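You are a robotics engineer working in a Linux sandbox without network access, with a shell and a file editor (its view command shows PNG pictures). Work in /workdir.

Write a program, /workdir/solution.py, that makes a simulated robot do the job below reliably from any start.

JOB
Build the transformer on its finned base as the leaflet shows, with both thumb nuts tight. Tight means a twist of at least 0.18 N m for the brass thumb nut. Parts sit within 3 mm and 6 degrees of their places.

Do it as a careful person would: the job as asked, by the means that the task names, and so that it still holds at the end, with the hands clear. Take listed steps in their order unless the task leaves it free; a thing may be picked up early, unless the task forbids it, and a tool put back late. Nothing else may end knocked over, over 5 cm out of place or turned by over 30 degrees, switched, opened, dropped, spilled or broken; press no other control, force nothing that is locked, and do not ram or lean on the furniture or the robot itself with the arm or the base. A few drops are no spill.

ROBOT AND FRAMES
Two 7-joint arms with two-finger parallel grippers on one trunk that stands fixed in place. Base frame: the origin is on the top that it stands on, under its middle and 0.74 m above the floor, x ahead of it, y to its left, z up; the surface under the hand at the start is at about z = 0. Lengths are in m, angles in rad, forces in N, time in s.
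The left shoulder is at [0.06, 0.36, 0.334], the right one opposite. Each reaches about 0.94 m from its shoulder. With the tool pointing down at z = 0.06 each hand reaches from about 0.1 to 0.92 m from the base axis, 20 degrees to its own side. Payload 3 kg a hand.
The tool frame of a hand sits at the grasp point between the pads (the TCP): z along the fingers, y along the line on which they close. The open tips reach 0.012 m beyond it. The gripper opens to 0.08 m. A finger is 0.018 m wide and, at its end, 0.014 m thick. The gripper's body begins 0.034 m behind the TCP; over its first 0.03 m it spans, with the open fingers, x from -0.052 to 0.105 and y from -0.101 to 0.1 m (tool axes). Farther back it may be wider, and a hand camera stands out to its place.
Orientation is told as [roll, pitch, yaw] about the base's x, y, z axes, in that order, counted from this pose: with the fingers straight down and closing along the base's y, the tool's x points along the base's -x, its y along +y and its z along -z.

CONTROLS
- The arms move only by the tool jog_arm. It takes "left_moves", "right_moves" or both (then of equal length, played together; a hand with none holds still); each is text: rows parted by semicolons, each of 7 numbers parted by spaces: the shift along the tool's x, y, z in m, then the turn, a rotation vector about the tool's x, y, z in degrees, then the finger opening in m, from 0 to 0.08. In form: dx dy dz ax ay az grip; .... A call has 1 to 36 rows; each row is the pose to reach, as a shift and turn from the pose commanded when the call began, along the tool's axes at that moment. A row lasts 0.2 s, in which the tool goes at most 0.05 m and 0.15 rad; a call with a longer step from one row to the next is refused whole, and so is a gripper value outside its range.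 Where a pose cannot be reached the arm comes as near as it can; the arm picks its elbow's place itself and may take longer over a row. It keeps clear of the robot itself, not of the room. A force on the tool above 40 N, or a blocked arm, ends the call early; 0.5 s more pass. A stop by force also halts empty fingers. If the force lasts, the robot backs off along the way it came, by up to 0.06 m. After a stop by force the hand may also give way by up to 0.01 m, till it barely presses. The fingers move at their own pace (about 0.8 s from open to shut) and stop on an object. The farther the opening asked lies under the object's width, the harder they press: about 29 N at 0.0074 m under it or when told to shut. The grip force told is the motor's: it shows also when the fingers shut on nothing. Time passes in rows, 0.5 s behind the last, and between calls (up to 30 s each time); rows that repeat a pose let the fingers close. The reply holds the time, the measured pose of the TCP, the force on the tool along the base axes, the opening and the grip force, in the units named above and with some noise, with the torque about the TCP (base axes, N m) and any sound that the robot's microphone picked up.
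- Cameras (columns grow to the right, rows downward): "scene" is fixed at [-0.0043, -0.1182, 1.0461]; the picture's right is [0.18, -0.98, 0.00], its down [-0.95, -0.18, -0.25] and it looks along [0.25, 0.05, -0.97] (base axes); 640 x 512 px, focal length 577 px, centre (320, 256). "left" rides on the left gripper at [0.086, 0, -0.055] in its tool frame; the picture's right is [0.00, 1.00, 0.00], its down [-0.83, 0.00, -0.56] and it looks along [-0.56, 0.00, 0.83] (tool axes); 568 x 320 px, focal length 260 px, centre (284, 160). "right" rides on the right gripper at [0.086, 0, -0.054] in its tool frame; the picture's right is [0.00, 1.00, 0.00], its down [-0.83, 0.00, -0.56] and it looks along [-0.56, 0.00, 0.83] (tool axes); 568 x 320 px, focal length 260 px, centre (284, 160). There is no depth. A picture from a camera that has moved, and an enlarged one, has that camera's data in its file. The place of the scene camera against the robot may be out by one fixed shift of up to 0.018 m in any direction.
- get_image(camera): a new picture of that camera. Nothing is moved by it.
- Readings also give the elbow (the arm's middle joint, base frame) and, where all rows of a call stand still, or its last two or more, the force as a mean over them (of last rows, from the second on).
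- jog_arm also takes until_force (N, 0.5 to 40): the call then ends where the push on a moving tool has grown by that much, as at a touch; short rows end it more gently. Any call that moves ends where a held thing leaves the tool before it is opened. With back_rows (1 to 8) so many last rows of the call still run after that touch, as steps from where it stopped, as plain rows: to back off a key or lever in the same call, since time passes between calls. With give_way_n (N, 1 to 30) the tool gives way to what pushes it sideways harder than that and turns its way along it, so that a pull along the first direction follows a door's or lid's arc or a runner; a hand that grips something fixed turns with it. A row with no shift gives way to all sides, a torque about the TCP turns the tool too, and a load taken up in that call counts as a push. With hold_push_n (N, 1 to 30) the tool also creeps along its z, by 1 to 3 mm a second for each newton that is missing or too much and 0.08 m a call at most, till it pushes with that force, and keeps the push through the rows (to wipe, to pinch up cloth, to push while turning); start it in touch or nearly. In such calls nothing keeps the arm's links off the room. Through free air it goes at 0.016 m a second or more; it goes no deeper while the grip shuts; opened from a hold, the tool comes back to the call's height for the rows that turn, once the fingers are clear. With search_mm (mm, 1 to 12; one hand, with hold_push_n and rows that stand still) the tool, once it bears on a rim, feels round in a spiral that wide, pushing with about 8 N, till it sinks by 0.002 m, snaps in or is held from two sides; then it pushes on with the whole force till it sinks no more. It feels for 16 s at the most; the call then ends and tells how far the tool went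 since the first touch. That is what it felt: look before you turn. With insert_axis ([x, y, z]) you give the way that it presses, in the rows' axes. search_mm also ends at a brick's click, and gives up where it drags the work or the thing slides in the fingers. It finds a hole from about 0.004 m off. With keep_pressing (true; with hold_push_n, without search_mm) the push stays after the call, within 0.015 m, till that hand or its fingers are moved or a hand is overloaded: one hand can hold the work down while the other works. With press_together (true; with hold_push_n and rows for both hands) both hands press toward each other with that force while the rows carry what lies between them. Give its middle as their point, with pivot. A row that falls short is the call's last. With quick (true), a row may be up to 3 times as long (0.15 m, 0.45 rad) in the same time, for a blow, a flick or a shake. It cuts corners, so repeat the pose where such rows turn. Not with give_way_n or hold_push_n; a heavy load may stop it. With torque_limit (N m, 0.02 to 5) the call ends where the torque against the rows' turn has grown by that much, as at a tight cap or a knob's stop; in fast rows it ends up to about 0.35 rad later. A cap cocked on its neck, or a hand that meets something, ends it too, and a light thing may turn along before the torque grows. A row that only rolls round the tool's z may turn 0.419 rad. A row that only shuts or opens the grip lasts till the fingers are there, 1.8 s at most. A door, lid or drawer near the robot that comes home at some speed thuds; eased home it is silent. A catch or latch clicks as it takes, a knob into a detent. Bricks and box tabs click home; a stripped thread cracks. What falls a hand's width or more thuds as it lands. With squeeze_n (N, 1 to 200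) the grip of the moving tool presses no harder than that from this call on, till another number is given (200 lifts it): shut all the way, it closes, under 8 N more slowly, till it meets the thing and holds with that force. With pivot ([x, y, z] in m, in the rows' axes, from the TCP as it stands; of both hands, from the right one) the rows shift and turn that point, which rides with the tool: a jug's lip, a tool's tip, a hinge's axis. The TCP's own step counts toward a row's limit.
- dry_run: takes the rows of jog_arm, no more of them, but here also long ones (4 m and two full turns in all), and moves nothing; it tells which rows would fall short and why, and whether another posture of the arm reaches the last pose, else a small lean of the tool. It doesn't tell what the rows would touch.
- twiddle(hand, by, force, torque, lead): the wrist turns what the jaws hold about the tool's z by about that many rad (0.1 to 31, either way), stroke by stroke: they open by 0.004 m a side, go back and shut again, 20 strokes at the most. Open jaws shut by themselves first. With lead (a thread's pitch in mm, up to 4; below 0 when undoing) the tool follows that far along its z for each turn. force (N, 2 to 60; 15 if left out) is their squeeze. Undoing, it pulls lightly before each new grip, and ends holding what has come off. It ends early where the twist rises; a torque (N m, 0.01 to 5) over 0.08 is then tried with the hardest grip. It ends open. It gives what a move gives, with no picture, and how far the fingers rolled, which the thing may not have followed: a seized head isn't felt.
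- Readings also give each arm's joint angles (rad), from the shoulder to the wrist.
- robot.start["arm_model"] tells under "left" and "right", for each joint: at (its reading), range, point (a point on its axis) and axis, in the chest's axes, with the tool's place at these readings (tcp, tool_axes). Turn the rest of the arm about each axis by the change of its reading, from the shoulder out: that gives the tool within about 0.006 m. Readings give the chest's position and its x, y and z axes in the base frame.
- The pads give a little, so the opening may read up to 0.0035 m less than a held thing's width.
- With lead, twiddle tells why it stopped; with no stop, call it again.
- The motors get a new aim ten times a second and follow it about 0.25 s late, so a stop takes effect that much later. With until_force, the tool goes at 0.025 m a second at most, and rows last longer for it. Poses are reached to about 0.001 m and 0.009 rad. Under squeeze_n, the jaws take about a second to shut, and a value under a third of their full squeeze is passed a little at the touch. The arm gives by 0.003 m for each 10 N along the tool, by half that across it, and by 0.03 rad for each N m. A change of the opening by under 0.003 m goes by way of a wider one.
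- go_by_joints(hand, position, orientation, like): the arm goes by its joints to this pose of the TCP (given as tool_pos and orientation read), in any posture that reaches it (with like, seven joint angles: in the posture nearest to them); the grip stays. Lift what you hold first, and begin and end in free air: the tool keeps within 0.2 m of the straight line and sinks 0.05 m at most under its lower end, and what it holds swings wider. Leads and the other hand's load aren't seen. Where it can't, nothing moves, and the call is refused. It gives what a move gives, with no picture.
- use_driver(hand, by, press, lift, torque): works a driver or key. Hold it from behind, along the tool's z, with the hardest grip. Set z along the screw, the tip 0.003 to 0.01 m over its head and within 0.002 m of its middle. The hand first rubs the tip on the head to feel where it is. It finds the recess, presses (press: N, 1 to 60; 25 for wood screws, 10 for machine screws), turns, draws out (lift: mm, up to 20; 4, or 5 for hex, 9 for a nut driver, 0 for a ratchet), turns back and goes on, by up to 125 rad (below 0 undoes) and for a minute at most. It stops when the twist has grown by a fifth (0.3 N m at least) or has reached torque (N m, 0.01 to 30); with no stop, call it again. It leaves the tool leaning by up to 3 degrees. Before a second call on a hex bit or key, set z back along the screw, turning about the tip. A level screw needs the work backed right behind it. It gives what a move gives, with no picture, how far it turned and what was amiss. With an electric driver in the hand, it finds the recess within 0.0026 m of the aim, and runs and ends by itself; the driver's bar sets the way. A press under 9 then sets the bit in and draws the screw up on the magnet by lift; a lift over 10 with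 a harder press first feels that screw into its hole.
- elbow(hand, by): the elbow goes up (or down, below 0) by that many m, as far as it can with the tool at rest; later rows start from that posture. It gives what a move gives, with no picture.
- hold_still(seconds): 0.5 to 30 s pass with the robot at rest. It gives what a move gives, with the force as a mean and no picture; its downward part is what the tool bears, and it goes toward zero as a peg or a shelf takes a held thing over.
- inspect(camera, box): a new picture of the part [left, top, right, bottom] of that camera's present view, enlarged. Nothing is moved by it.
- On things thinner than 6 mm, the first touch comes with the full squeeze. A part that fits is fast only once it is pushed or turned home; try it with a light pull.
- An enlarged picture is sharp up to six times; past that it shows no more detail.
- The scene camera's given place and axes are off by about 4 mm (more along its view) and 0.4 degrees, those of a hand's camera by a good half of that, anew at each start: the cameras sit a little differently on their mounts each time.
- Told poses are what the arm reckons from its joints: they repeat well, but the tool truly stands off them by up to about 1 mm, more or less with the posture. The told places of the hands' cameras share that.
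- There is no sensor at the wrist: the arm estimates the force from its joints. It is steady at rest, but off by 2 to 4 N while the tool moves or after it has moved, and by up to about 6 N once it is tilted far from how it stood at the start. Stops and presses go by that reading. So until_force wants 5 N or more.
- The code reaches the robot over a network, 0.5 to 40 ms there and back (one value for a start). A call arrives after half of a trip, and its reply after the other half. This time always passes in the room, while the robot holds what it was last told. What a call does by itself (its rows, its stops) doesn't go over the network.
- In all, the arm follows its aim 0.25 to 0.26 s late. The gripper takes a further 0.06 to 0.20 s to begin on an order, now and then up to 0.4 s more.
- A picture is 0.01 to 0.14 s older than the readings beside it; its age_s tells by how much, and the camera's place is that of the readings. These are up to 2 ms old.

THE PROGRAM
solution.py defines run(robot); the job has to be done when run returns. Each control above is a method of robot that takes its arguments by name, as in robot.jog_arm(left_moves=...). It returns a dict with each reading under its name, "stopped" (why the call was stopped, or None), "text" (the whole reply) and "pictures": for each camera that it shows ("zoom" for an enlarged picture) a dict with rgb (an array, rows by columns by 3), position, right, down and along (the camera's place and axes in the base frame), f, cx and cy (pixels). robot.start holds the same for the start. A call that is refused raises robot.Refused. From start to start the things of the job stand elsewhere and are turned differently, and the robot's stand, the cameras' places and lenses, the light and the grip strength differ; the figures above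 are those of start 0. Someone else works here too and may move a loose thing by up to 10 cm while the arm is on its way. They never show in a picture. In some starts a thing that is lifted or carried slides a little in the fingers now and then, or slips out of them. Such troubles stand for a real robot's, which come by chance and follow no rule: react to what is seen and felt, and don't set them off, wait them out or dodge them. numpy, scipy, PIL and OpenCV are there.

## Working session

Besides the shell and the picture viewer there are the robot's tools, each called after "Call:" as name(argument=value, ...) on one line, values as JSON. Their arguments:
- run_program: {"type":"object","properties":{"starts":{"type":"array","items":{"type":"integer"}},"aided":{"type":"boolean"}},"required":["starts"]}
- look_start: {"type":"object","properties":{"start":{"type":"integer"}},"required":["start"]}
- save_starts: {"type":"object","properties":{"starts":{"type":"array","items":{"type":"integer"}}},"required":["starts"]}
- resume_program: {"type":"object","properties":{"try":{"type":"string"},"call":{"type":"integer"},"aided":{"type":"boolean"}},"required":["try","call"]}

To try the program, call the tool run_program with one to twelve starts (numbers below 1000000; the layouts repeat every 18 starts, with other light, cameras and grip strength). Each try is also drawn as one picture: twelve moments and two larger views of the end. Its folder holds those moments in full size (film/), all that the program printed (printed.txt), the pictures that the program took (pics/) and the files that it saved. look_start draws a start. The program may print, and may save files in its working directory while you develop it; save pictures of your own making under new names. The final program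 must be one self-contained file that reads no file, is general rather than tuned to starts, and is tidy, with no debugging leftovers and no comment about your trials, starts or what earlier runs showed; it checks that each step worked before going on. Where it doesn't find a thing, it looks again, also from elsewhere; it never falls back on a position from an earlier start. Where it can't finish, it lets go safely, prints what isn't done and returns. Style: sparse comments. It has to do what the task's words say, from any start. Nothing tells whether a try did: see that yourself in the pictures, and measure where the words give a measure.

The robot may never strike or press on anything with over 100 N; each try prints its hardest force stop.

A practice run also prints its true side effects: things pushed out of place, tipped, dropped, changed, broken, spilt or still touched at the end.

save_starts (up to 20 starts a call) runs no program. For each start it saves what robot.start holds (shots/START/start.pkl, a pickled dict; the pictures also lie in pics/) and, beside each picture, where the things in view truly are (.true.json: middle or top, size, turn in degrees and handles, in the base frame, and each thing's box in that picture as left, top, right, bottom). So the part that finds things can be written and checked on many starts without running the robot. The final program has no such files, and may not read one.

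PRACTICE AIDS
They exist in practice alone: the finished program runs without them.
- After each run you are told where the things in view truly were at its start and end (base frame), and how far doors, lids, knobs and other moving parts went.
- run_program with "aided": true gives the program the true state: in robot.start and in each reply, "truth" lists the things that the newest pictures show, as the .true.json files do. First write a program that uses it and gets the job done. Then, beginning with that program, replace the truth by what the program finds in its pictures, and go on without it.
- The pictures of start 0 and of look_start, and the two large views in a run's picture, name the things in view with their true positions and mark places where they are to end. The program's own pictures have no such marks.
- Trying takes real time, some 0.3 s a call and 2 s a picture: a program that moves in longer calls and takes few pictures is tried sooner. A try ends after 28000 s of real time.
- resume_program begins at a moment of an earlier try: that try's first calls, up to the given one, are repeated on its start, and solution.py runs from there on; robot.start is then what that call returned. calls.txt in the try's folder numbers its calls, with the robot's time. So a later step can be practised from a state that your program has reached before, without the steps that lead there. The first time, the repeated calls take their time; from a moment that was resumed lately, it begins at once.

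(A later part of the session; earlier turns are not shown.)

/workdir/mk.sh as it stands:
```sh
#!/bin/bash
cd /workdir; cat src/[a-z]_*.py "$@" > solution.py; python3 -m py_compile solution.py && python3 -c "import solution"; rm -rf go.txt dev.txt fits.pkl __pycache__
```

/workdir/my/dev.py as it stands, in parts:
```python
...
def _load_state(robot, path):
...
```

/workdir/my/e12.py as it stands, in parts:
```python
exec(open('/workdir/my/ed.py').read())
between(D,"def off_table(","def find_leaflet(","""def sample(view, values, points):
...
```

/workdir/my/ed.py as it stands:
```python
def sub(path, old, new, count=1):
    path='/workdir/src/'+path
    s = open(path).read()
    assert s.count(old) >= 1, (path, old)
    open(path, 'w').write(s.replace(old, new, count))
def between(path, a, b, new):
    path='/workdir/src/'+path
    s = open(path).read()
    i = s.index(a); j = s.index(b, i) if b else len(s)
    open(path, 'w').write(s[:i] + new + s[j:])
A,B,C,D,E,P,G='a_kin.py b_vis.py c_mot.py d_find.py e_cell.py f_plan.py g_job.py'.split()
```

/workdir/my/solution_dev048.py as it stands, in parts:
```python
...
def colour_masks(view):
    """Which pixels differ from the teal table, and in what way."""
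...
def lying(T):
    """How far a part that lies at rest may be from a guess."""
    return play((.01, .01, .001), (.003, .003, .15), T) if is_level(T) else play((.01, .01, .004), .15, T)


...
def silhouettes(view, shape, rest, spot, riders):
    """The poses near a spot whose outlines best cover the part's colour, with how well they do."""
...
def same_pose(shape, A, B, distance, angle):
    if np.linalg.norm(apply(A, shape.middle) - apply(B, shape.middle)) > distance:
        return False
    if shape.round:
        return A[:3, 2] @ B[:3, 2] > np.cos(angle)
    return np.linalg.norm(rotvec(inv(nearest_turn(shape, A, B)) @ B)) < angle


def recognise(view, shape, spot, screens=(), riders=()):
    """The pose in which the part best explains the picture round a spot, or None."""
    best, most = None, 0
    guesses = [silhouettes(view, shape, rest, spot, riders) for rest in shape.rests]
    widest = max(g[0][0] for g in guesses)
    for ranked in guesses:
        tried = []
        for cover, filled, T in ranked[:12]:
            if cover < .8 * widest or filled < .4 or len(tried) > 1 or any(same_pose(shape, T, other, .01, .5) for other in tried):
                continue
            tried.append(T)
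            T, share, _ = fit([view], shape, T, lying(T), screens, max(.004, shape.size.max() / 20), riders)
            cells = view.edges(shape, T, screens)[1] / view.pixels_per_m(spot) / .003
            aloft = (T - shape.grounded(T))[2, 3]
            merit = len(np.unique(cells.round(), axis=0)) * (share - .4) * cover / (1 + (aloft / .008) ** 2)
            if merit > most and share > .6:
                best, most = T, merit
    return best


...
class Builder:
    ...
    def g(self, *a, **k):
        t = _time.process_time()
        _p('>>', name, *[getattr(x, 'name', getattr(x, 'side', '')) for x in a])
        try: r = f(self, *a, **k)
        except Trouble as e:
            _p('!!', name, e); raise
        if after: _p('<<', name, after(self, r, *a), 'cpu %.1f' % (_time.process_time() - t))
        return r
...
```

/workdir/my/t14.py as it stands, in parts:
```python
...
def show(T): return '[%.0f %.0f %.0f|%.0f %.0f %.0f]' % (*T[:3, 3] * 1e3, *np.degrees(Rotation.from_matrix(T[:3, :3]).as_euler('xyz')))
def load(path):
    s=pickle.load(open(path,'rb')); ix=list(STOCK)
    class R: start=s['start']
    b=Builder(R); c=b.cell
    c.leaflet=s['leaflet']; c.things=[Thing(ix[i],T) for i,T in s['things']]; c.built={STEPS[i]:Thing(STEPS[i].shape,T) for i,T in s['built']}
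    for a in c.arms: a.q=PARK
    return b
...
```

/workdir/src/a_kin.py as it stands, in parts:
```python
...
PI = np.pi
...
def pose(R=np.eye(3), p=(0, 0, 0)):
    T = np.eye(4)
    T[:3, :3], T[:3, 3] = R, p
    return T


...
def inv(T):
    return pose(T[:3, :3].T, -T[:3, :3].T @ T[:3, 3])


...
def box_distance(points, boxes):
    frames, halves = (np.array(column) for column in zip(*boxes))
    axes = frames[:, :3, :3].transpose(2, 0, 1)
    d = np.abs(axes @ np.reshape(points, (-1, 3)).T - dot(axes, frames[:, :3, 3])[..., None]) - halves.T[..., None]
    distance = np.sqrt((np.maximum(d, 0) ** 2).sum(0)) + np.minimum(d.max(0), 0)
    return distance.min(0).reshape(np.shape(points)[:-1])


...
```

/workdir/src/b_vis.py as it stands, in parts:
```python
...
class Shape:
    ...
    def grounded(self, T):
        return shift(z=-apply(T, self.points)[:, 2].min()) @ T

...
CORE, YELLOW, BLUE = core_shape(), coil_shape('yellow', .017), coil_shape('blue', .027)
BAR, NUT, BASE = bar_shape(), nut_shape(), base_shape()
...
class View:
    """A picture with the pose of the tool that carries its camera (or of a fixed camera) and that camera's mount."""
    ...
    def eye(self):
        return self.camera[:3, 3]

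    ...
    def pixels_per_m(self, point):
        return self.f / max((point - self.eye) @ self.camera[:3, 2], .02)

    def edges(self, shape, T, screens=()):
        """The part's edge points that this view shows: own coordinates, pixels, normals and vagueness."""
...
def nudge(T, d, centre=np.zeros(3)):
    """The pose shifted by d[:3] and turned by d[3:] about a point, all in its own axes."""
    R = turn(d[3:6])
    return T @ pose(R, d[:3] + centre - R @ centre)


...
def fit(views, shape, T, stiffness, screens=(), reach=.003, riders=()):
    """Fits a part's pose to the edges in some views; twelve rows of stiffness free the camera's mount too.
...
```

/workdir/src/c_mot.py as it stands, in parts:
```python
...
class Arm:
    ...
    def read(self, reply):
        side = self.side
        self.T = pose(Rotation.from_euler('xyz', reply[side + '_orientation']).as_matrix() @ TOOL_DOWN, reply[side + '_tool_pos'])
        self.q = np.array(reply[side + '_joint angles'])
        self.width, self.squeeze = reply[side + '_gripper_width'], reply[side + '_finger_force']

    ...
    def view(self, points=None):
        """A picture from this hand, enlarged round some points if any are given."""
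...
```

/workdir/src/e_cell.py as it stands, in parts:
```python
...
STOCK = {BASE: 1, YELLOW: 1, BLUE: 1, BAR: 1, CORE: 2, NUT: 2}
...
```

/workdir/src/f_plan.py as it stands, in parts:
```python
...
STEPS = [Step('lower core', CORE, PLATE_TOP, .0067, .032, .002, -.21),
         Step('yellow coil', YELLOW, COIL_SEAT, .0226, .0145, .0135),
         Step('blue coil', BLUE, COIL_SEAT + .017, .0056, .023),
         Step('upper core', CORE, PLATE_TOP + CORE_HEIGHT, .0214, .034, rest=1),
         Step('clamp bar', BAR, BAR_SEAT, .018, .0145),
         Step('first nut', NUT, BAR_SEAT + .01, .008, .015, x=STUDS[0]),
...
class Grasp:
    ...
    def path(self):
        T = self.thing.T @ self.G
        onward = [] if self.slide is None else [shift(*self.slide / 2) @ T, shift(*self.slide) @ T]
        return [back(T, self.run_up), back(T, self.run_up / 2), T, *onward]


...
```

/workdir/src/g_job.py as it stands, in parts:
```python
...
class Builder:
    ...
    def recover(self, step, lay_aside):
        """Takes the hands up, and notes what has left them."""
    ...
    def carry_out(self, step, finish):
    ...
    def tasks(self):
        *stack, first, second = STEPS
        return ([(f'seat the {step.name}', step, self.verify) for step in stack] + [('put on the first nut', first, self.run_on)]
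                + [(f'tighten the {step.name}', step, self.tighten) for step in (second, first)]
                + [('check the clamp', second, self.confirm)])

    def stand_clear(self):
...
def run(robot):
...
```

View /workdir/pics/v254.png

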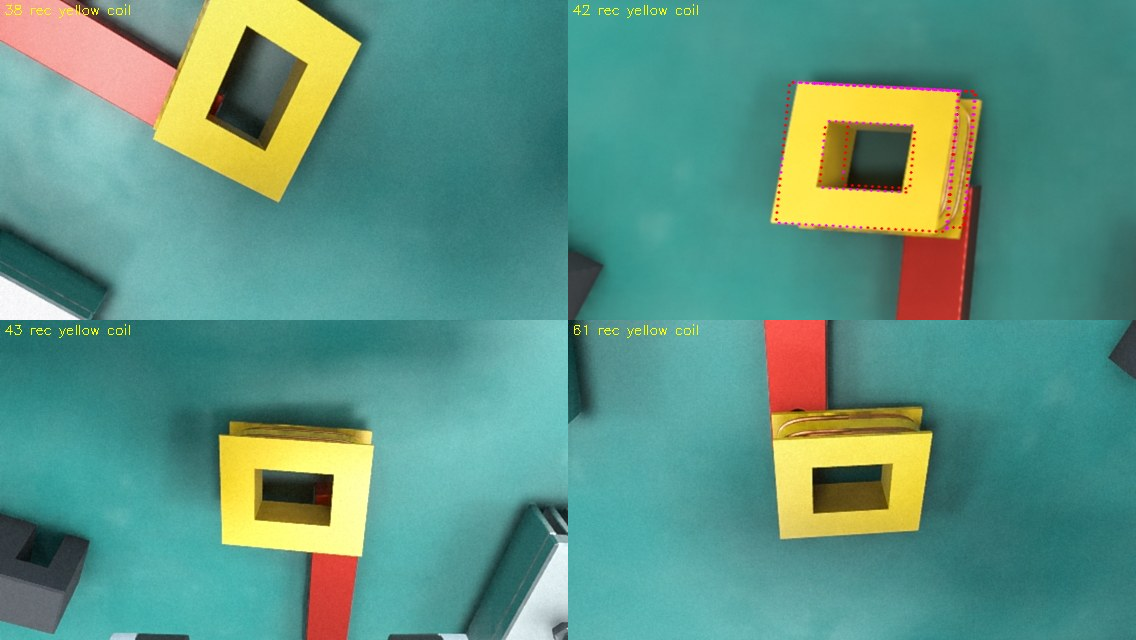

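```bash
cd /workdir && pkill -f t72.py; python3 - <<'EOF'
exec(open('/workdir/my/ed.py').read())
between(D,"def recognise(",None,'''def leanings(shape, T):
    """The ways in which a part may be propped up on one side."""
    axes = np.eye(3)[np.abs(T[2, :3]) < .5]
    return [shape.grounded(nudge(T, np.r_[0, 0, 0, angle * axis], shape.middle)) for axis in axes for angle in (-.25, .25)]


def recognise(view, shape, spot, screens=(), riders=()):
    """The pose in which the part best explains the picture round a spot, or None."""
    guesses = [silhouettes(view, shape, rest, spot, riders) for rest in shape.rests]
    widest, starts = max(g[0][0] for g in guesses), []
    for ranked in guesses:
        tried = []
        for cover, filled, T in ranked[:12]:
            if cover >= .8 * widest and filled >= .4 and len(tried) < 2 and not any(same_pose(shape, T, P, .01, .5) for P, _ in tried):
                tried.append((T, cover))
        starts += tried

    def rate(T, cover, rounds):
        for _ in range(rounds):
            T, share, _ = fit([view], shape, T, lying(T), screens, max(.004, shape.size.max() / 20), riders)
        cells = view.edges(shape, T, screens)[1] / view.pixels_per_m(spot) / .003
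        aloft = (T - shape.grounded(T))[2, 3]
        return len(np.unique(cells.round(), axis=0)) * (share - .4) * cover / (1 + (aloft / .008) ** 2), share, T

    fits = [f for f in (rate(T, cover, 1) for T, cover in starts) if f[1] > .6]
    beside = shape is not BASE and box_distance(spot, screens) < shape.size.max() / 2
    if beside and all(share < .75 for _, share, _ in fits):
        fits += [f for f in (rate(P, cover, 2) for T, cover in starts for P in leanings(shape, T)) if f[1] > .75]
    return max(fits, key=lambda f: f[0], default=(0, 0, None))[2]
''')
EOF
cat > my/t73.py <<'EOF'
exec(open('my/t14.py').read().split("def load")[0])
import re,glob
def mkview(t):
    png,f,centre,holder,camera,screens=t
    return View(dict(rgb=cv2.imdecode(png,1),f=f,cx=centre[0]+.5,cy=centre[1]+.5),holder,inv(holder)@camera,screens)
SH={s.name:s for s in STOCK}
def one(run):
    f=open(run+'/fits.pkl','rb'); out=[]; n=0
    while True:
        try: d=pickle.load(f)
        except Exception: break
        if d['who']!='recognise' or d['shape']=='base': continue
        sh=SH[d['shape']]
        if not ALL and box_distance(d['spot'],d['a'][0])>=sh.size.max()/2: continue
        v=mkview(d['views'][0]); v.hidden=cv2.imdecode(d['hidden'],0)>0; v.colours=colour_masks(v)
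        t=time.time(); T=recognise(v,sh,d['spot'],*d['a']); old=d['r']; n+=1
        if (T is None)!=(old is None) or (T is not None and not same_pose(sh,T,old,.001,.02)) or (T is None and '254' in run):
            out.append('%s #%d %s: %s -> %s %s %.1fs'%(run[5:],d['n'],sh.name,old is not None and show(old),T is not None and show(T),'' if T is None else '%.2f'%fit([v],sh,T,lying(T),d['a'][0])[1],time.time()-t))
    return out+['%s n=%d'%(run[5:],n)]*(n>0)
ALL=sys.argv[1]=='all'
if __name__=='__main__':
    from multiprocessing import Pool
    runs=[r for a in sys.argv[2:] for r in sorted(glob.glob('runs/'+a+'*')) if os.path.exists(r+'/fits.pkl')]
    with Pool(2) as p:
        for o in p.imap(one,runs):
            for l in o: print(l,flush=True)
EOF
OMP_NUM_THREADS=1 timeout 200 python3 my/t73.py all 058_start254 058_start250 | cut -c1-150 | awk 'NR<=24 || /n=/'
```

```text
058_start254 #38 yellow coil: False -> [290 20 7|7 -9 -4] 1.00 0.6s
058_start254 #39 yellow coil: False -> False  0.6s
058_start254 #40 yellow coil: False -> [291 22 8|8 -10 -5] 0.91 0.7s
058_start254 #41 yellow coil: False -> [288 20 8|-7 9 175] 0.87 0.7s
058_start254 #42 yellow coil: [284 17 1|-0 0 177] -> [287 20 9|-7 10 176] 0.85 0.7s
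058_start254 #43 yellow coil: False -> False  1.5s
058_start254 #51 yellow coil: False -> False  1.4s
058_start254 #52 yellow coil: False -> False  1.4s
058_start254 #53 yellow coil: False -> [290 21 8|8 -10 -5] 0.94 0.7s
058_start254 #54 yellow coil: False -> [290 22 9|8 -10 -5] 0.89 0.7s
058_start254 #55 yellow coil: False -> [289 20 7|-7 10 175] 0.87 0.7s
058_start254 #61 yellow coil: False -> [290 20 7|7 -10 -5] 0.85 1.6s
058_start254 #69 yellow coil: False -> [290 20 7|7 -10 -5] 0.84 1.5s
058_start254 #70 yellow coil: False -> [290 20 7|7 -10 -5] 0.84 1.5s
058_start254 #71 yellow coil: False -> [289 22 9|8 -10 -5] 0.92 0.6s
058_start254 #72 yellow coil: False -> False  0.6s
058_start254 #73 yellow coil: False -> [289 20 10|-7 9 175] 0.88 0.7s
058_start254 #75 yellow coil: False -> [290 20 9|7 -10 -5] 0.79 1.5s
058_start254 #83 yellow coil: False -> [290 20 10|7 -10 -5] 0.79 1.5s
058_start254 #84 yellow coil: False -> [290 21 9|8 -10 -5] 0.81 1.5s
058_start254 #85 yellow coil: False -> [287 20 10|-7 9 175] 0.87 0.6s
058_start254 #87 yellow coil: False -> False  1.4s
058_start254 #95 yellow coil: False -> False  1.5s
058_start254 #96 yellow coil: False -> [294 20 4|-6 20 173] 0.78 1.5s
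058_start254 n=88
058_start250 n=22
```

```bash
cd /workdir && python3 - <<'EOF'
exec(open('/workdir/my/ed.py').read())
sub(D,'''    axes = np.eye(3)[np.abs(T[2, :3]) < .5]
    return [shape.grounded(nudge(T, np.r_[0, 0, 0, angle * axis], shape.middle)) for axis in axes for angle in (-.25, .25)]
''','''    axes = [T[:3, :3].T @ [np.cos(a), np.sin(a), 0] for a in np.arange(8) * PI / 4]
    return [shape.grounded(nudge(T, np.r_[0, 0, 0, .22 * axis], shape.middle)) for axis in axes]
''')
EOF
OMP_NUM_THREADS=1 timeout 280 python3 my/t73.py all 058_start254 > my/t73.txt; grep -c "> False" my/t73.txt; grep -vE "\|-?[678] -?(9|10) |\|-?[678] -?11 " my/t73.txt | cut -c1-130 | head -30
```

```text
16
058_start254 #39 yellow coil: False -> False  1.0s
058_start254 #43 yellow coil: False -> False  2.8s
058_start254 #51 yellow coil: False -> False  2.7s
058_start254 #52 yellow coil: False -> False  2.8s
058_start254 #72 yellow coil: False -> False  1.0s
058_start254 #95 yellow coil: False -> False  2.8s
058_start254 #96 yellow coil: False -> [289 21 10|-9 10 175] 0.98 2.8s
058_start254 #111 yellow coil: False -> False  1.0s
058_start254 #119 yellow coil: False -> False  1.0s
058_start254 #120 yellow coil: False -> [289 25 4|18 -5 -4] 0.76 1.1s
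058_start254 #123 yellow coil: False -> False  2.8s
058_start254 #205 yellow coil: False -> False  2.8s
058_start254 #207 yellow coil: False -> False  2.8s
058_start254 #215 yellow coil: False -> False  2.8s
058_start254 #217 yellow coil: False -> False  1.0s
058_start254 #218 yellow coil: False -> False  1.1s
058_start254 #221 yellow coil: False -> False  2.7s
058_start254 #229 yellow coil: False -> False  2.9s
058_start254 n=88
```

```bash
cd /workdir && cat > my/t74.py <<'EOF'
_s=open('my/t73.py').read(); exec(_s[:_s.index('def one')])
f=open('runs/058_start254/fits.pkl','rb')
T0=pose(Rotation.from_euler('xyz',[7,-10,-4.5],degrees=True).as_matrix(),(.290,.020,.007))
while True:
    d=pickle.load(f)
    if d['n']>125: break
    if d['n'] not in (39,43,52,72,95,120): continue
    sh=YELLOW; v=mkview(d['views'][0]); v.hidden=cv2.imdecode(d['hidden'],0)>0; v.colours=colour_masks(v)
    g=sh.grounded(T0); T,s,_=fit([v],sh,g,lying(g),d['a'][0],.008)
    gs=[silhouettes(v,sh,r,d['spot'],())[0] for r in sh.rests]
    print(d['n'],show(T),'%.2f'%s,'beside %.3f'%box_distance(d['spot'],d['a'][0]),[(int(c),round(float(fl),2),show(P)) for c,fl,P in gs[:1]])
    res=[]
    for P in leanings(sh,gs[0][2]):
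        for reach in (.008,.004): P,s,_=fit([v],sh,P,lying(P),d['a'][0],reach)
        res.append(round(float(s),2))
    print('   ',res)
EOF
OMP_NUM_THREADS=1 python3 my/t74.py
```

```text
39 [289 21 9|8 -10 -5] 0.98 beside 0.013 [(691, 0.71, '[288 25 0|0 0 0]')]
    [0.53, 0.62, 0.62, 0.39, 0.38, 0.47, 0.98, 0.57]
43 [289 20 7|8 -10 -5] 0.85 beside 0.014 [(683, 0.7, '[292 18 0|0 0 172]')]
    [0.48, 0.48, 0.47, 0.47, 0.49, 0.55, 0.55, 0.55]
52 [293 20 3|6 -15 -6] 0.71 beside 0.018 [(622, 0.68, '[291 18 0|0 0 172]')]
    [0.68, 0.51, 0.51, 0.51, 0.73, 0.72, 0.48, 0.72]
72 [288 25 3|8 -3 -4] 0.70 beside 0.013 [(735, 0.72, '[289 25 0|0 0 0]')]
    [0.62, 0.48, 0.68, 0.43, 0.4, 0.41, 0.68, 0.5]
95 [289 20 9|7 -10 -5] 0.98 beside 0.017 [(651, 0.71, '[292 19 0|0 0 172]')]
    [0.62, 0.46, 0.47, 0.46, 0.74, 0.74, 0.98, 0.74]
120 [289 25 4|18 -5 -4] 0.76 beside 0.017 [(675, 0.76, '[288 22 0|0 0 0]')]
    [0.67, 0.68, 0.68, 0.48, 0.45, 0.45, 0.75, 0.76]
```

```bash
cd /workdir && python3 - <<'EOF'
exec(open('/workdir/my/ed.py').read())
sub(D,'''    def rate(T, cover, rounds):
        for _ in range(rounds):
            T, share, _ = fit([view], shape, T, lying(T), screens, max(.004, shape.size.max() / 20), riders)
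''','''    def rate(T, cover, *reaches):
        for reach in (*reaches, max(.004, shape.size.max() / 20)):
            T, share, _ = fit([view], shape, T, lying(T), screens, reach, riders)
''')
sub(D,"rate(T, cover, 1)","rate(T, cover)")
sub(D,"(rate(P, cover, 2) for T, cover in starts for P in leanings(shape, T)) if f[1] > .75]","(rate(P, cover, .008) for T, cover in starts for P in leanings(shape, T)) if f[1] > .8]")
EOF
cat > my/p10.py <<'EOF'

def run(robot):
    b = _load_state(robot, '/workdir/runs/058_start254/state1.pkl'); c = b.cell
    c.things = [t for t in c.things if t.shape is not YELLOW]
    b.recover(STEPS[1], False)
    for name, step, finish in b.tasks()[1:3]:
        b.carry_out(step, finish)
    b.stand_clear()
EOF
./mk.sh my/dev.py my/p10.py; OMP_NUM_THREADS=1 timeout 300 python3 my/t73.py near 053 055 056 058_start24 058_start25[0-35-8] 058_start26 | cut -c1-150
```

```text
053_start181 n=1
053_start190 n=2
053_start197 n=2
053_start201 n=1
055_start241 n=1
055_start244 n=3
055_start251 n=2
058_start262 n=2
```

Call:
resume_program(try="058_start254", call=91)

```text
start 254: the program ran to its end; ended at 217 s after 86 calls; force stops 0; side effects: none; picture: runs/059_start254/film.png
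truly, at the start (base frame, m): 
truly, at the end (base frame, m):
```

```bash
cd /workdir && grep -vE "go_by|jog_arm (move|g)<" runs/059_start254/dev.txt | cut -c1-190 | head -44; grep -E "VERIFY|!!" runs/059_start254/dev.txt
```

```text
[82 0s] >> recover yellow coil 
[83 115s] right jog_arm set_grip<recover  p [247.1  56.7 154.4] err [0.0 0.0 0.0|0.0 0.0 0.0] w 39.9 ff 0.1 F [-0.8  0.6  0.3] q [ 0.55  0.06  0.6   2.54 -0.06  0.55 -0.83]  
[84 116s] right jog_arm recover<g  p [247.3  56.8 170.4] err [0.2 0.1 0.4|0.0 0.0 0.0] w 39.9 ff 0.1 F [-2.9  1.4  0.5] q [ 0.54  0.01  0.61  2.54 -0.01  0.59 -0.86]  
[86 116s]   fit#1 rate yellow coil share 0.46 n 182 d [-0.7 -1.6 1.8|0.0 -0.1 -2.6] 
[86 116s]   fit#2 rate yellow coil share 0.29 n 212 d [3.2 0.5 -2.5|-0.0 0.1 -2.4] 
[86 116s]   fit#3 rate yellow coil share 0.68 n 158 d [-0.2 -2.6 -0.3|-5.2 -2.4 -2.9] 
[86 116s]   fit#4 rate yellow coil share 0.68 n 158 d [-0.0 0.0 -0.0|0.1 0.0 -0.1] 
[86 116s]   fit#5 rate yellow coil share 0.70 n 158 d [1.4 -2.3 -1.9|-1.2 -11.1 -2.4] 
[86 116s]   fit#6 rate yellow coil share 0.69 n 158 d [-0.0 0.0 -0.1|0.2 -0.0 -0.1] 
[86 116s]   fit#7 rate yellow coil share 0.70 n 158 d [1.6 -0.7 0.5|8.0 -14.2 -3.5] 
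[86 116s]   fit#8 rate yellow coil share 0.68 n 158 d [-0.0 0.1 -0.0|0.3 -0.0 -0.0] 
[86 116s]   fit#9 rate yellow coil share 0.70 n 158 d [1.4 0.9 -2.2|16.3 -10.0 -4.4] 
[86 116s]   fit#10 rate yellow coil share 0.68 n 158 d [-0.0 0.2 -0.1|0.7 0.0 -0.0] 
[86 116s]   fit#11 rate yellow coil share 0.70 n 158 d [-0.2 1.2 -0.6|19.4 -0.9 -3.7] 
[86 116s]   fit#12 rate yellow coil share 0.68 n 158 d [-0.0 0.2 -0.1|0.7 0.0 0.0] 
[86 116s]   fit#13 rate yellow coil share 0.70 n 158 d [-1.9 0.9 -2.1|15.2 7.7 -3.0] 
[86 116s]   fit#14 rate yellow coil share 0.70 n 158 d [-0.0 0.2 -0.1|0.7 0.1 -0.0] 
[86 116s]   fit#15 rate yellow coil share 0.68 n 158 d [-2.0 -0.6 0.6|6.6 10.9 -3.4] 
[86 116s]   fit#16 rate yellow coil share 0.67 n 158 d [-0.0 0.0 -0.0|0.2 0.0 -0.1] 
[86 116s]   fit#17 rate yellow coil share 0.72 n 158 d [-1.9 -2.3 -1.9|-2.2 6.6 -3.8] 
[86 116s]   fit#18 rate yellow coil share 0.68 n 158 d [-0.0 0.1 -0.1|0.2 0.0 -0.0] 
[86 116s]   fit#19 rate yellow coil share 0.35 n 158 d [0.8 -1.8 4.7|-5.5 -1.4 -3.9] 
[86 116s]   fit#20 rate yellow coil share 0.40 n 154 d [0.2 -2.5 9.4|-1.8 -0.6 1.8] 
[86 116s]   fit#21 rate yellow coil share 0.52 n 206 d [0.1 0.5 10.5|-2.7 -6.3 -2.4] 
[86 116s]   fit#22 rate yellow coil share 0.55 n 219 d [-0.1 0.0 0.3|-0.0 0.5 0.0] 
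[86 116s]   fit#23 rate yellow coil share 0.46 n 185 d [6.3 -5.7 -12.1|-23.2 -8.8 -1.5] 
[86 116s]   fit#24 rate yellow coil share 0.46 n 185 d [0.0 0.1 -0.3|-0.1 -0.1 -0.0] 
[86 116s]   fit#25 rate yellow coil share 0.47 n 185 d [9.7 -4.5 -12.8|-19.2 -17.6 -1.4] 
[86 116s]   fit#26 rate yellow coil share 0.46 n 185 d [0.0 0.1 -0.3|-0.1 -0.1 -0.0] 
[86 116s]   fit#27 rate yellow coil share 0.47 n 185 d [10.6 -1.1 -10.0|-9.6 -20.8 -3.6] 
[86 116s]   fit#28 rate yellow coil share 0.46 n 185 d [0.1 0.1 -0.3|-0.1 -0.1 -0.0] 
[86 116s]   fit#29 rate yellow coil share 0.47 n 185 d [9.7 2.4 -13.1|-0.7 -16.5 -5.5] 
[86 116s]   fit#30 rate yellow coil share 0.46 n 185 d [0.1 0.1 -0.3|-0.0 -0.1 -0.0] 
[86 116s]   fit#31 rate yellow coil share 0.46 n 185 d [6.3 3.6 -12.6|2.2 -7.4 -5.1] 
[86 116s]   fit#32 rate yellow coil share 0.47 n 185 d [0.0 0.1 -0.3|-0.0 -0.0 0.0] 
[86 116s]   fit#33 rate yellow coil share 0.36 n 155 d [1.4 0.3 -4.0|1.3 -1.5 -3.6] 
[86 116s]   fit#34 rate yellow coil share 0.47 n 185 d [0.8 2.1 -11.3|-3.5 2.6 -0.3] 
[86 116s]   recognise#35 yellow coil [282.  15.  17.] None
[90 122s]   fit#36 rate yellow coil share 0.48 n 226 d [-0.7 -0.9 1.1|0.0 0.0 -3.5] 
[90 122s]   fit#37 rate yellow coil share 0.56 n 167 d [0.3 2.8 -3.9|13.3 -2.7 -3.5] 
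[90 122s]   fit#38 rate yellow coil share 0.61 n 184 d [-1.0 -0.0 0.3|0.2 3.5 -0.8] 
[90 122s]   fit#39 rate yellow coil share 0.62 n 185 d [1.1 3.0 -4.1|17.2 -7.8 -2.7] 
[90 122s]   fit#40 rate yellow coil share 0.61 n 185 d [0.0 0.0 -0.5|0.4 -0.0 -0.1] 
[90 122s]   fit#41 rate yellow coil share 0.61 n 176 d [1.4 4.8 -1.2|24.8 -11.0 -3.3] 
[119 157s] VERIFY [0.3 0.7 0.5|0.3 -0.1 -0.2]
[164 210s] VERIFY [0.7 0.3 0.5|0.4 -0.4 0.0]
```

View /workdir/runs/059_start254/film.png

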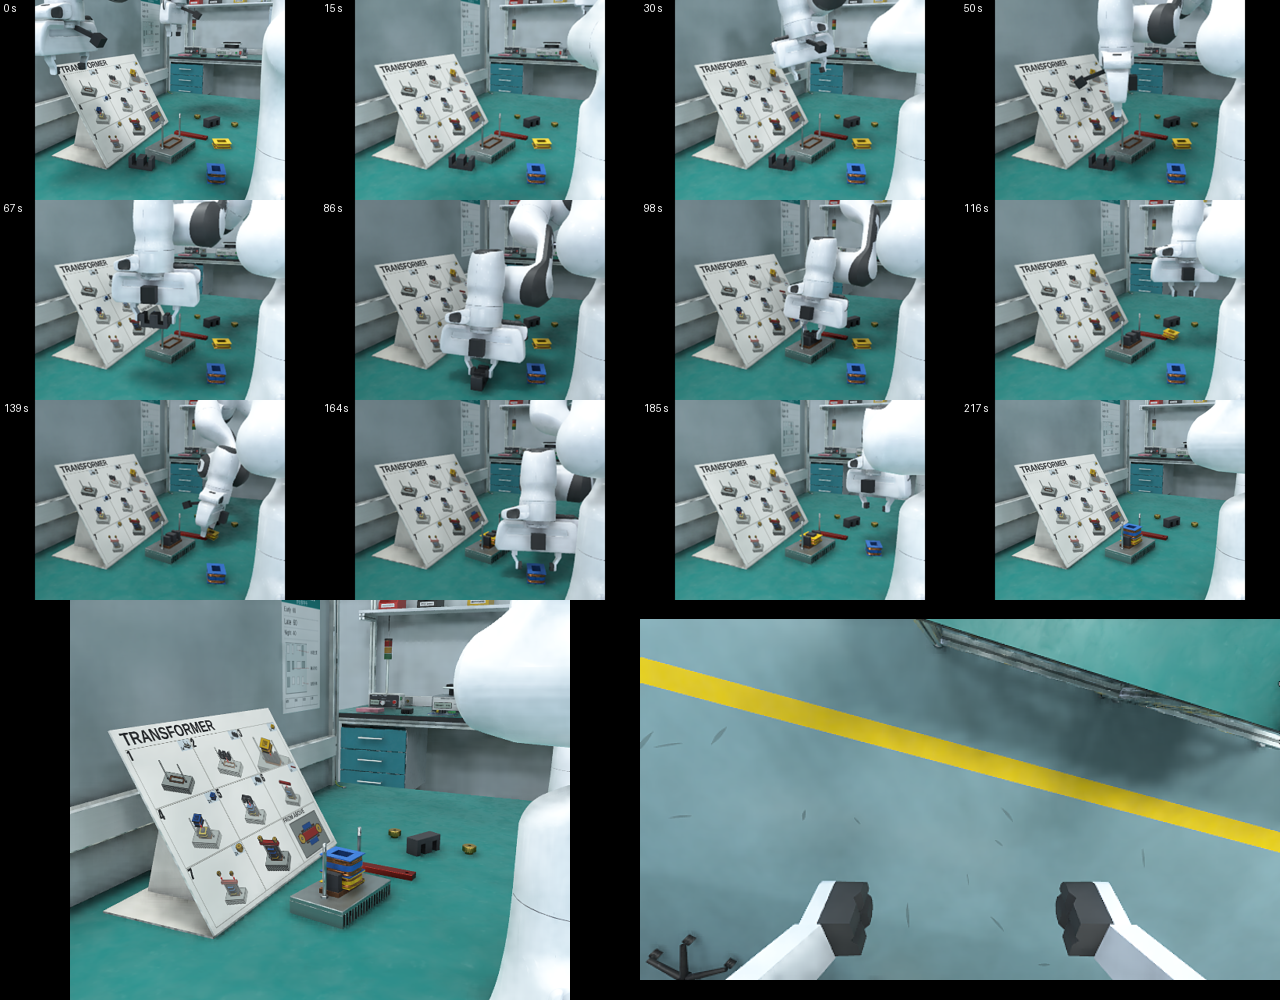

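```bash
cd /workdir && cat mkfinal.sh && ./mkfinal.sh && wc -l solution.py && grep -n "_p(\|truth\|open(\|np.save\|imwrite\|pickle" solution.py | head; cp solution.py my/final_060.py
```

```text
#!/bin/bash
cd /workdir; cat src/[a-z]_*.py | grep -vE '^\s*_p\(' > solution.py; python3 -m py_compile solution.py && python3 -c "import solution"; rm -rf go.txt dev.txt fits.pkl __pycache__
1928 solution.py
```

Call:
run_program(starts=[263,264,265,266,267,268,269,270,271,272,273,274])

```text
start 263: the program ran to its end; ended at 685 s after 581 calls; force stops 0; side effects: none; picture: runs/060_start263/film.png
truly, at the start (base frame, m): transformer base middle [0.31, 0.02, 0.055], turned 159.0 degrees; ferrite core middle [0.37, 0.136, 0.016], turned -51.0 degrees; wound coil middle [0.283, 0.203, 0.009], turned 89.0 degrees; wound coil middle [0.175, 0.087, 0.014], turned -25.0 degrees; ferrite core middle [0.314, -0.122, 0.016], turned -112.0 degrees; clamp bar middle [0.08, -0.154, 0.005], turned -107.0 degrees; brass thumb nut middle [0.246, -0.246, 0.008], turned 131.0 degrees; brass thumb nut middle [0.329, -0.219, 0.008], turned 22.0 degrees; leaflet middle [0.528, 0.132, 0.133], turned -92.0 degrees
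truly, at the end (base frame, m): transformer base middle [0.31, 0.019, 0.055], turned 151.0 degrees; ferrite core middle [0.31, 0.019, 0.042], turned 151.0 degrees; wound coil middle [0.31, 0.019, 0.044], turned 151.0 degrees; wound coil middle [0.309, 0.018, 0.066], turned 151.0 degrees; ferrite core middle [0.31, 0.018, 0.075], turned 150.0 degrees; clamp bar middle [0.31, 0.019, 0.096], turned 151.0 degrees; brass thumb nut middle [0.269, 0.042, 0.109], turned 48.0 degrees; brass thumb nut middle [0.351, -0.004, 0.109], turned -60.0 degrees
yellow coil: the yellow coil is not where it was
first nut: the left arm was stopped: stopped in row 8 (left hand): the held thing left the tool; the commanded pose is now the measured one
first nut: the left arm was stopped: stopped in row 7 (left hand): the held thing left the tool; the commanded pose is now the measured one
The transformer is built and both nuts are tight.

start 264: the program ran to its end; ended at 638 s after 548 calls; force stops 0; side effects: none; picture: runs/060_start264/film.png
truly, at the start (base frame, m): transformer base middle [0.358, 0.022, 0.055], turned 97.0 degrees; ferrite core middle [0.252, -0.048, 0.016], turned -97.0 degrees; wound coil middle [0.299, 0.179, 0.009], turned -58.0 degrees; wound coil middle [0.244, 0.315, 0.014], turned -139.0 degrees; ferrite core middle [0.315, -0.182, 0.016], turned -116.0 degrees; clamp bar middle [0.303, -0.262, 0.005], turned -3.0 degrees; brass thumb nut middle [0.509, -0.195, 0.008], turned -13.0 degrees; brass thumb nut middle [0.356, -0.105, 0.008], turned -29.0 degrees; leaflet middle [0.568, 0.071, 0.133], turned -87.0 degrees
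truly, at the end (base frame, m): transformer base middle [0.358, 0.022, 0.055], turned 91.0 degrees; ferrite core middle [0.358, 0.022, 0.042], turned 91.0 degrees; wound coil middle [0.359, 0.022, 0.044], turned -89.0 degrees; wound coil middle [0.359, 0.022, 0.066], turned 91.0 degrees; ferrite core middle [0.359, 0.022, 0.075], turned -89.0 degrees; clamp bar middle [0.358, 0.022, 0.096], turned -90.0 degrees; brass thumb nut middle [0.357, 0.069, 0.109], turned 174.0 degrees; brass thumb nut middle [0.359, -0.025, 0.109], turned 122.0 degrees
The transformer is built and both nuts are tight.

start 265: the program ran to its end; ended at 619 s after 507 calls; force stops 0; side effects: none; picture: runs/060_start265/film.png
truly, at the start (base frame, m): transformer base middle [0.269, 0.035, 0.055], turned -121.0 degrees; ferrite core middle [0.185, 0.174, 0.016], turned 130.0 degrees; wound coil middle [0.325, 0.291, 0.009], turned -141.0 degrees; wound coil middle [0.308, 0.388, 0.014], turned -39.0 degrees; ferrite core middle [0.407, -0.179, 0.016], turned -65.0 degrees; clamp bar middle [0.133, -0.238, 0.005], turned -155.0 degrees; brass thumb nut middle [0.178, -0.102, 0.008], turned -78.0 degrees; brass thumb nut middle [0.385, -0.028, 0.008], turned -81.0 degrees; leaflet middle [0.561, 0.153, 0.133], turned -84.0 degrees
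truly, at the end (base frame, m): transformer base middle [0.266, 0.037, 0.055], turned -131.0 degrees; ferrite core middle [0.266, 0.038, 0.042], turned -131.0 degrees; wound coil middle [0.266, 0.038, 0.044], turned -131.0 degrees; wound coil middle [0.266, 0.038, 0.066], turned -131.0 degrees; ferrite core middle [0.266, 0.038, 0.075], turned -131.0 degrees; clamp bar middle [0.266, 0.037, 0.096], turned 49.0 degrees; brass thumb nut middle [0.297, 0.073, 0.109], turned 71.0 degrees; brass thumb nut middle [0.235, 0.002, 0.109], turned -9.0 degrees
The transformer is built and both nuts are tight.

start 266: the program ran to its end; ended at 722 s after 584 calls; force stops 0; side effects: none; picture: runs/060_start266/film.png
truly, at the start (base frame, m): transformer base middle [0.234, -0.138, 0.055], turned 11.0 degrees; ferrite core middle [0.402, 0.334, 0.016], turned -97.0 degrees; wound coil middle [0.385, 0.192, 0.009], turned 169.0 degrees; wound coil middle [0.294, 0.238, 0.014], turned -39.0 degrees; ferrite core middle [0.379, -0.067, 0.016], turned -103.0 degrees; clamp bar middle [0.244, 0.111, 0.005], turned 72.0 degrees; brass thumb nut middle [0.369, 0.044, 0.008], turned -1.0 degrees; brass thumb nut middle [0.293, -0.047, 0.008], turned -169.0 degrees; leaflet middle [0.569, -0.007, 0.133], turned -94.0 degrees
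truly, at the end (base frame, m): transformer base middle [0.236, -0.141, 0.055], turned 3.0 degrees; ferrite core middle [0.236, -0.142, 0.042], turned -177.0 degrees; wound coil middle [0.236, -0.142, 0.044], turned -177.0 degrees; wound coil middle [0.236, -0.142, 0.066], turned 4.0 degrees; ferrite core middle [0.236, -0.142, 0.075], turned -177.0 degrees; clamp bar middle [0.237, -0.142, 0.096], turned 3.0 degrees; brass thumb nut middle [0.283, -0.139, 0.109], turned 1.0 degrees; brass thumb nut middle [0.189, -0.144, 0.109], turned -56.0 degrees
The transformer is built and both nuts are tight.

start 267: the program ran to its end; ended at 621 s after 536 calls; force stops 0; side effects: none; picture: runs/060_start267/film.png
truly, at the start (base frame, m): transformer base middle [0.24, -0.013, 0.055], turned -91.0 degrees; wound coil middle [0.22, 0.263, 0.009], turned 139.0 degrees; wound coil middle [0.511, 0.241, 0.014], turned 30.0 degrees; ferrite core middle [0.393, -0.208, 0.016], turned -108.0 degrees; clamp bar middle [0.292, -0.177, 0.005], turned 119.0 degrees; brass thumb nut middle [0.415, -0.049, 0.008], turned 51.0 degrees; brass thumb nut middle [0.181, -0.249, 0.008], turned -90.0 degrees; leaflet middle [0.59, -0.04, 0.133], turned -85.0 degrees
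truly, at the end (base frame, m): transformer base middle [0.235, -0.007, 0.055], turned -97.0 degrees; ferrite core middle [0.235, -0.006, 0.042], turned -97.0 degrees; wound coil middle [0.235, -0.006, 0.044], turned 84.0 degrees; wound coil middle [0.235, -0.006, 0.066], turned 84.0 degrees; ferrite core middle [0.235, -0.005, 0.075], turned -96.0 degrees; clamp bar middle [0.236, -0.007, 0.096], turned 83.0 degrees; brass thumb nut middle [0.241, 0.04, 0.109], turned -152.0 degrees; brass thumb nut middle [0.23, -0.053, 0.109], turned 9.0 degrees
The transformer is built and both nuts are tight.

start 268: the program ran to its end; ended at 796 s after 713 calls; force stops 0; side effects: none; picture: runs/060_start268/film.png
truly, at the start (base frame, m): transformer base middle [0.283, 0.102, 0.055], turned -123.0 degrees; ferrite core middle [0.342, 0.244, 0.016], turned -111.0 degrees; wound coil middle [0.153, 0.148, 0.009], turned -56.0 degrees; wound coil middle [0.348, 0.382, 0.014], turned 44.0 degrees; ferrite core middle [0.332, -0.138, 0.016], turned -68.0 degrees; clamp bar middle [0.206, -0.216, 0.005], turned 115.0 degrees; brass thumb nut middle [0.473, -0.197, 0.008], turned -16.0 degrees; brass thumb nut middle [0.218, -0.078, 0.008], turned -49.0 degrees; leaflet middle [0.595, 0.08, 0.133], turned -95.0 degrees
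truly, at the end (base frame, m): transformer base middle [0.282, 0.108, 0.055], turned -128.0 degrees; ferrite core middle [0.283, 0.108, 0.042], turned 52.0 degrees; wound coil middle [0.282, 0.108, 0.044], turned -128.0 degrees; wound coil middle [0.283, 0.108, 0.066], turned 52.0 degrees; ferrite core middle [0.283, 0.109, 0.075], turned -129.0 degrees; clamp bar middle [0.283, 0.108, 0.096], turned -128.0 degrees; brass thumb nut middle [0.311, 0.145, 0.109], turned 66.0 degrees; brass thumb nut middle [0.254, 0.071, 0.109], turned 66.0 degrees
yellow coil: the yellow coil is not where it was
blue coil: the right arm was stopped: stopped in row 8 (right hand): the held thing left the tool; the commanded pose is now the measured one
clamp bar: the left arm was stopped: stopped in row 7 (left hand): the held thing left the tool; the commanded pose is now the measured one
The transformer is built and both nuts are tight.

start 269: the program ran to its end; ended at 712 s after 582 calls; force stops 0; side effects: none; picture: runs/060_start269/film.png
truly, at the start (base frame, m): 
truly, at the end (base frame, m): transformer base middle [0.262, 0.071, 0.055], turned 5.0 degrees; ferrite core middle [0.263, 0.072, 0.042], turned -175.0 degrees; wound coil middle [0.263, 0.072, 0.044], turned 5.0 degrees; wound coil middle [0.263, 0.072, 0.066], turned 5.0 degrees; ferrite core middle [0.263, 0.072, 0.075], turned 5.0 degrees; clamp bar middle [0.263, 0.07, 0.096], turned 5.0 degrees; brass thumb nut middle [0.215, 0.067, 0.109], turned 163.0 degrees; brass thumb nut middle [0.309, 0.075, 0.109], turned 17.0 degrees
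lower core: the core is not where it was
The transformer is built and both nuts are tight.

start 270: the program ran to its end; ended at 881 s after 786 calls; force stops 0; side effects: none; picture: runs/060_start270/film.png
truly, at the start (base frame, m): transformer base middle [0.261, -0.126, 0.055], turned 179.0 degrees; ferrite core middle [0.247, 0.163, 0.016], turned 107.0 degrees; wound coil middle [0.262, 0.293, 0.009], turned -40.0 degrees; wound coil middle [0.245, -0.03, 0.014], turned -80.0 degrees; ferrite core middle [0.315, -0.271, 0.016], turned -103.0 degrees; clamp bar middle [0.217, -0.516, 0.005], turned 156.0 degrees; brass thumb nut middle [0.324, -0.415, 0.008], turned 144.0 degrees; brass thumb nut middle [0.104, -0.094, 0.008], turned 56.0 degrees; leaflet middle [0.515, -0.03, 0.133], turned -86.0 degrees
truly, at the end (base frame, m): transformer base middle [0.259, -0.127, 0.055], turned 168.0 degrees; ferrite core middle [0.259, -0.127, 0.042], turned 168.0 degrees; wound coil middle [0.259, -0.128, 0.044], turned -12.0 degrees; wound coil middle [0.259, -0.128, 0.066], turned -12.0 degrees; ferrite core middle [0.259, -0.128, 0.075], turned 168.0 degrees; clamp bar middle [0.259, -0.128, 0.096], turned -12.0 degrees; brass thumb nut middle [0.213, -0.117, 0.109], turned -72.0 degrees; brass thumb nut middle [0.305, -0.137, 0.109], turned -65.0 degrees
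The transformer is built and both nuts are tight.

start 271: the program ran to its end; ended at 576 s after 505 calls; force stops 0; side effects: none; picture: runs/060_start271/film.png
truly, at the start (base frame, m): 
truly, at the end (base frame, m): transformer base middle [0.161, -0.115, 0.055], turned -73.0 degrees; ferrite core middle [0.161, -0.115, 0.042], turned 108.0 degrees; wound coil middle [0.161, -0.115, 0.044], turned 108.0 degrees; wound coil middle [0.161, -0.115, 0.066], turned -73.0 degrees; ferrite core middle [0.161, -0.116, 0.075], turned -73.0 degrees; clamp bar middle [0.161, -0.115, 0.096], turned -73.0 degrees; brass thumb nut middle [0.175, -0.16, 0.109], turned -169.0 degrees; brass thumb nut middle [0.147, -0.07, 0.109], turned -22.0 degrees
The transformer is built and both nuts are tight.

start 272: the program ran to its end; ended at 706 s after 635 calls; force stops 0; side effects: none; picture: runs/060_start272/film.png
truly, at the start (base frame, m): 
truly, at the end (base frame, m): transformer base middle [0.364, 0.179, 0.055], turned 74.0 degrees; ferrite core middle [0.364, 0.179, 0.042], turned -106.0 degrees; wound coil middle [0.365, 0.18, 0.044], turned -107.0 degrees; wound coil middle [0.365, 0.179, 0.066], turned 74.0 degrees; ferrite core middle [0.365, 0.18, 0.075], turned 75.0 degrees; clamp bar middle [0.365, 0.179, 0.096], turned 74.0 degrees; brass thumb nut middle [0.351, 0.134, 0.109], turned -23.0 degrees; brass thumb nut middle [0.377, 0.224, 0.109], turned 113.0 degrees
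clamp bar: the clamp bar is not where it was
The transformer is built and both nuts are tight.

start 273: the program ran to its end; ended at 850 s after 677 calls; force stops 0; side effects: none; picture: runs/060_start273/film.png
truly, at the start (base frame, m): transformer base middle [0.205, 0.1, 0.055], turned 104.0 degrees; ferrite core middle [0.2, 0.409, 0.016], turned -96.0 degrees; wound coil middle [0.131, 0.256, 0.009], turned 167.0 degrees; wound coil middle [0.278, 0.234, 0.014], turned 46.0 degrees; ferrite core middle [0.215, -0.165, 0.016], turned -88.0 degrees; clamp bar middle [0.336, 0.015, 0.005], turned -86.0 degrees; brass thumb nut middle [0.338, -0.203, 0.008], turned -174.0 degrees; brass thumb nut middle [0.003, -0.167, 0.008], turned 66.0 degrees; leaflet middle [0.487, 0.021, 0.133], turned -84.0 degrees
truly, at the end (base frame, m): transformer base middle [0.204, 0.102, 0.055], turned 101.0 degrees; ferrite core middle [0.204, 0.102, 0.042], turned 101.0 degrees; wound coil middle [0.204, 0.103, 0.044], turned -79.0 degrees; wound coil middle [0.204, 0.102, 0.066], turned 101.0 degrees; ferrite core middle [0.204, 0.103, 0.075], turned 100.0 degrees; clamp bar middle [0.204, 0.102, 0.096], turned 101.0 degrees; brass thumb nut middle [0.213, 0.056, 0.109], turned 48.0 degrees; brass thumb nut middle [0.195, 0.148, 0.109], turned -111.0 degrees
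lower core: the core is not where it was
yellow coil: the right arm was stopped: stopped in row 8 (right hand): the held thing left the tool; the commanded pose is now the measured one
yellow coil: the right arm was stopped: stopped in row 8 (right hand): the held thing left the tool; the commanded pose is now the measured one
The transformer is built and both nuts are tight.

start 274: the program ran to its end; ended at 729 s after 583 calls; force stops 0; side effects: none; picture: runs/060_start274/film.png
truly, at the start (base frame, m): transformer base middle [0.254, -0.136, 0.055], turned 161.0 degrees; ferrite core middle [0.412, 0.022, 0.016], turned 9.0 degrees; wound coil middle [0.21, 0.054, 0.009], turned -94.0 degrees; wound coil middle [0.311, 0.28, 0.014], turned -123.0 degrees; ferrite core middle [0.408, -0.134, 0.016], turned -78.0 degrees; clamp bar middle [0.488, -0.27, 0.005], turned -31.0 degrees; brass thumb nut middle [0.318, -0.366, 0.008], turned -19.0 degrees; brass thumb nut middle [0.409, -0.034, 0.008], turned -120.0 degrees; leaflet middle [0.589, 0.024, 0.133], turned -85.0 degrees
truly, at the end (base frame, m): transformer base middle [0.252, -0.135, 0.055], turned 154.0 degrees; ferrite core middle [0.252, -0.135, 0.042], turned -27.0 degrees; wound coil middle [0.251, -0.136, 0.044], turned 153.0 degrees; wound coil middle [0.251, -0.135, 0.066], turned 154.0 degrees; ferrite core middle [0.252, -0.135, 0.075], turned 154.0 degrees; clamp bar middle [0.252, -0.135, 0.096], turned 154.0 degrees; brass thumb nut middle [0.209, -0.114, 0.109], turned 61.0 degrees; brass thumb nut middle [0.294, -0.156, 0.109], turned -158.0 degrees
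The transformer is built and both nuts are tight.
```

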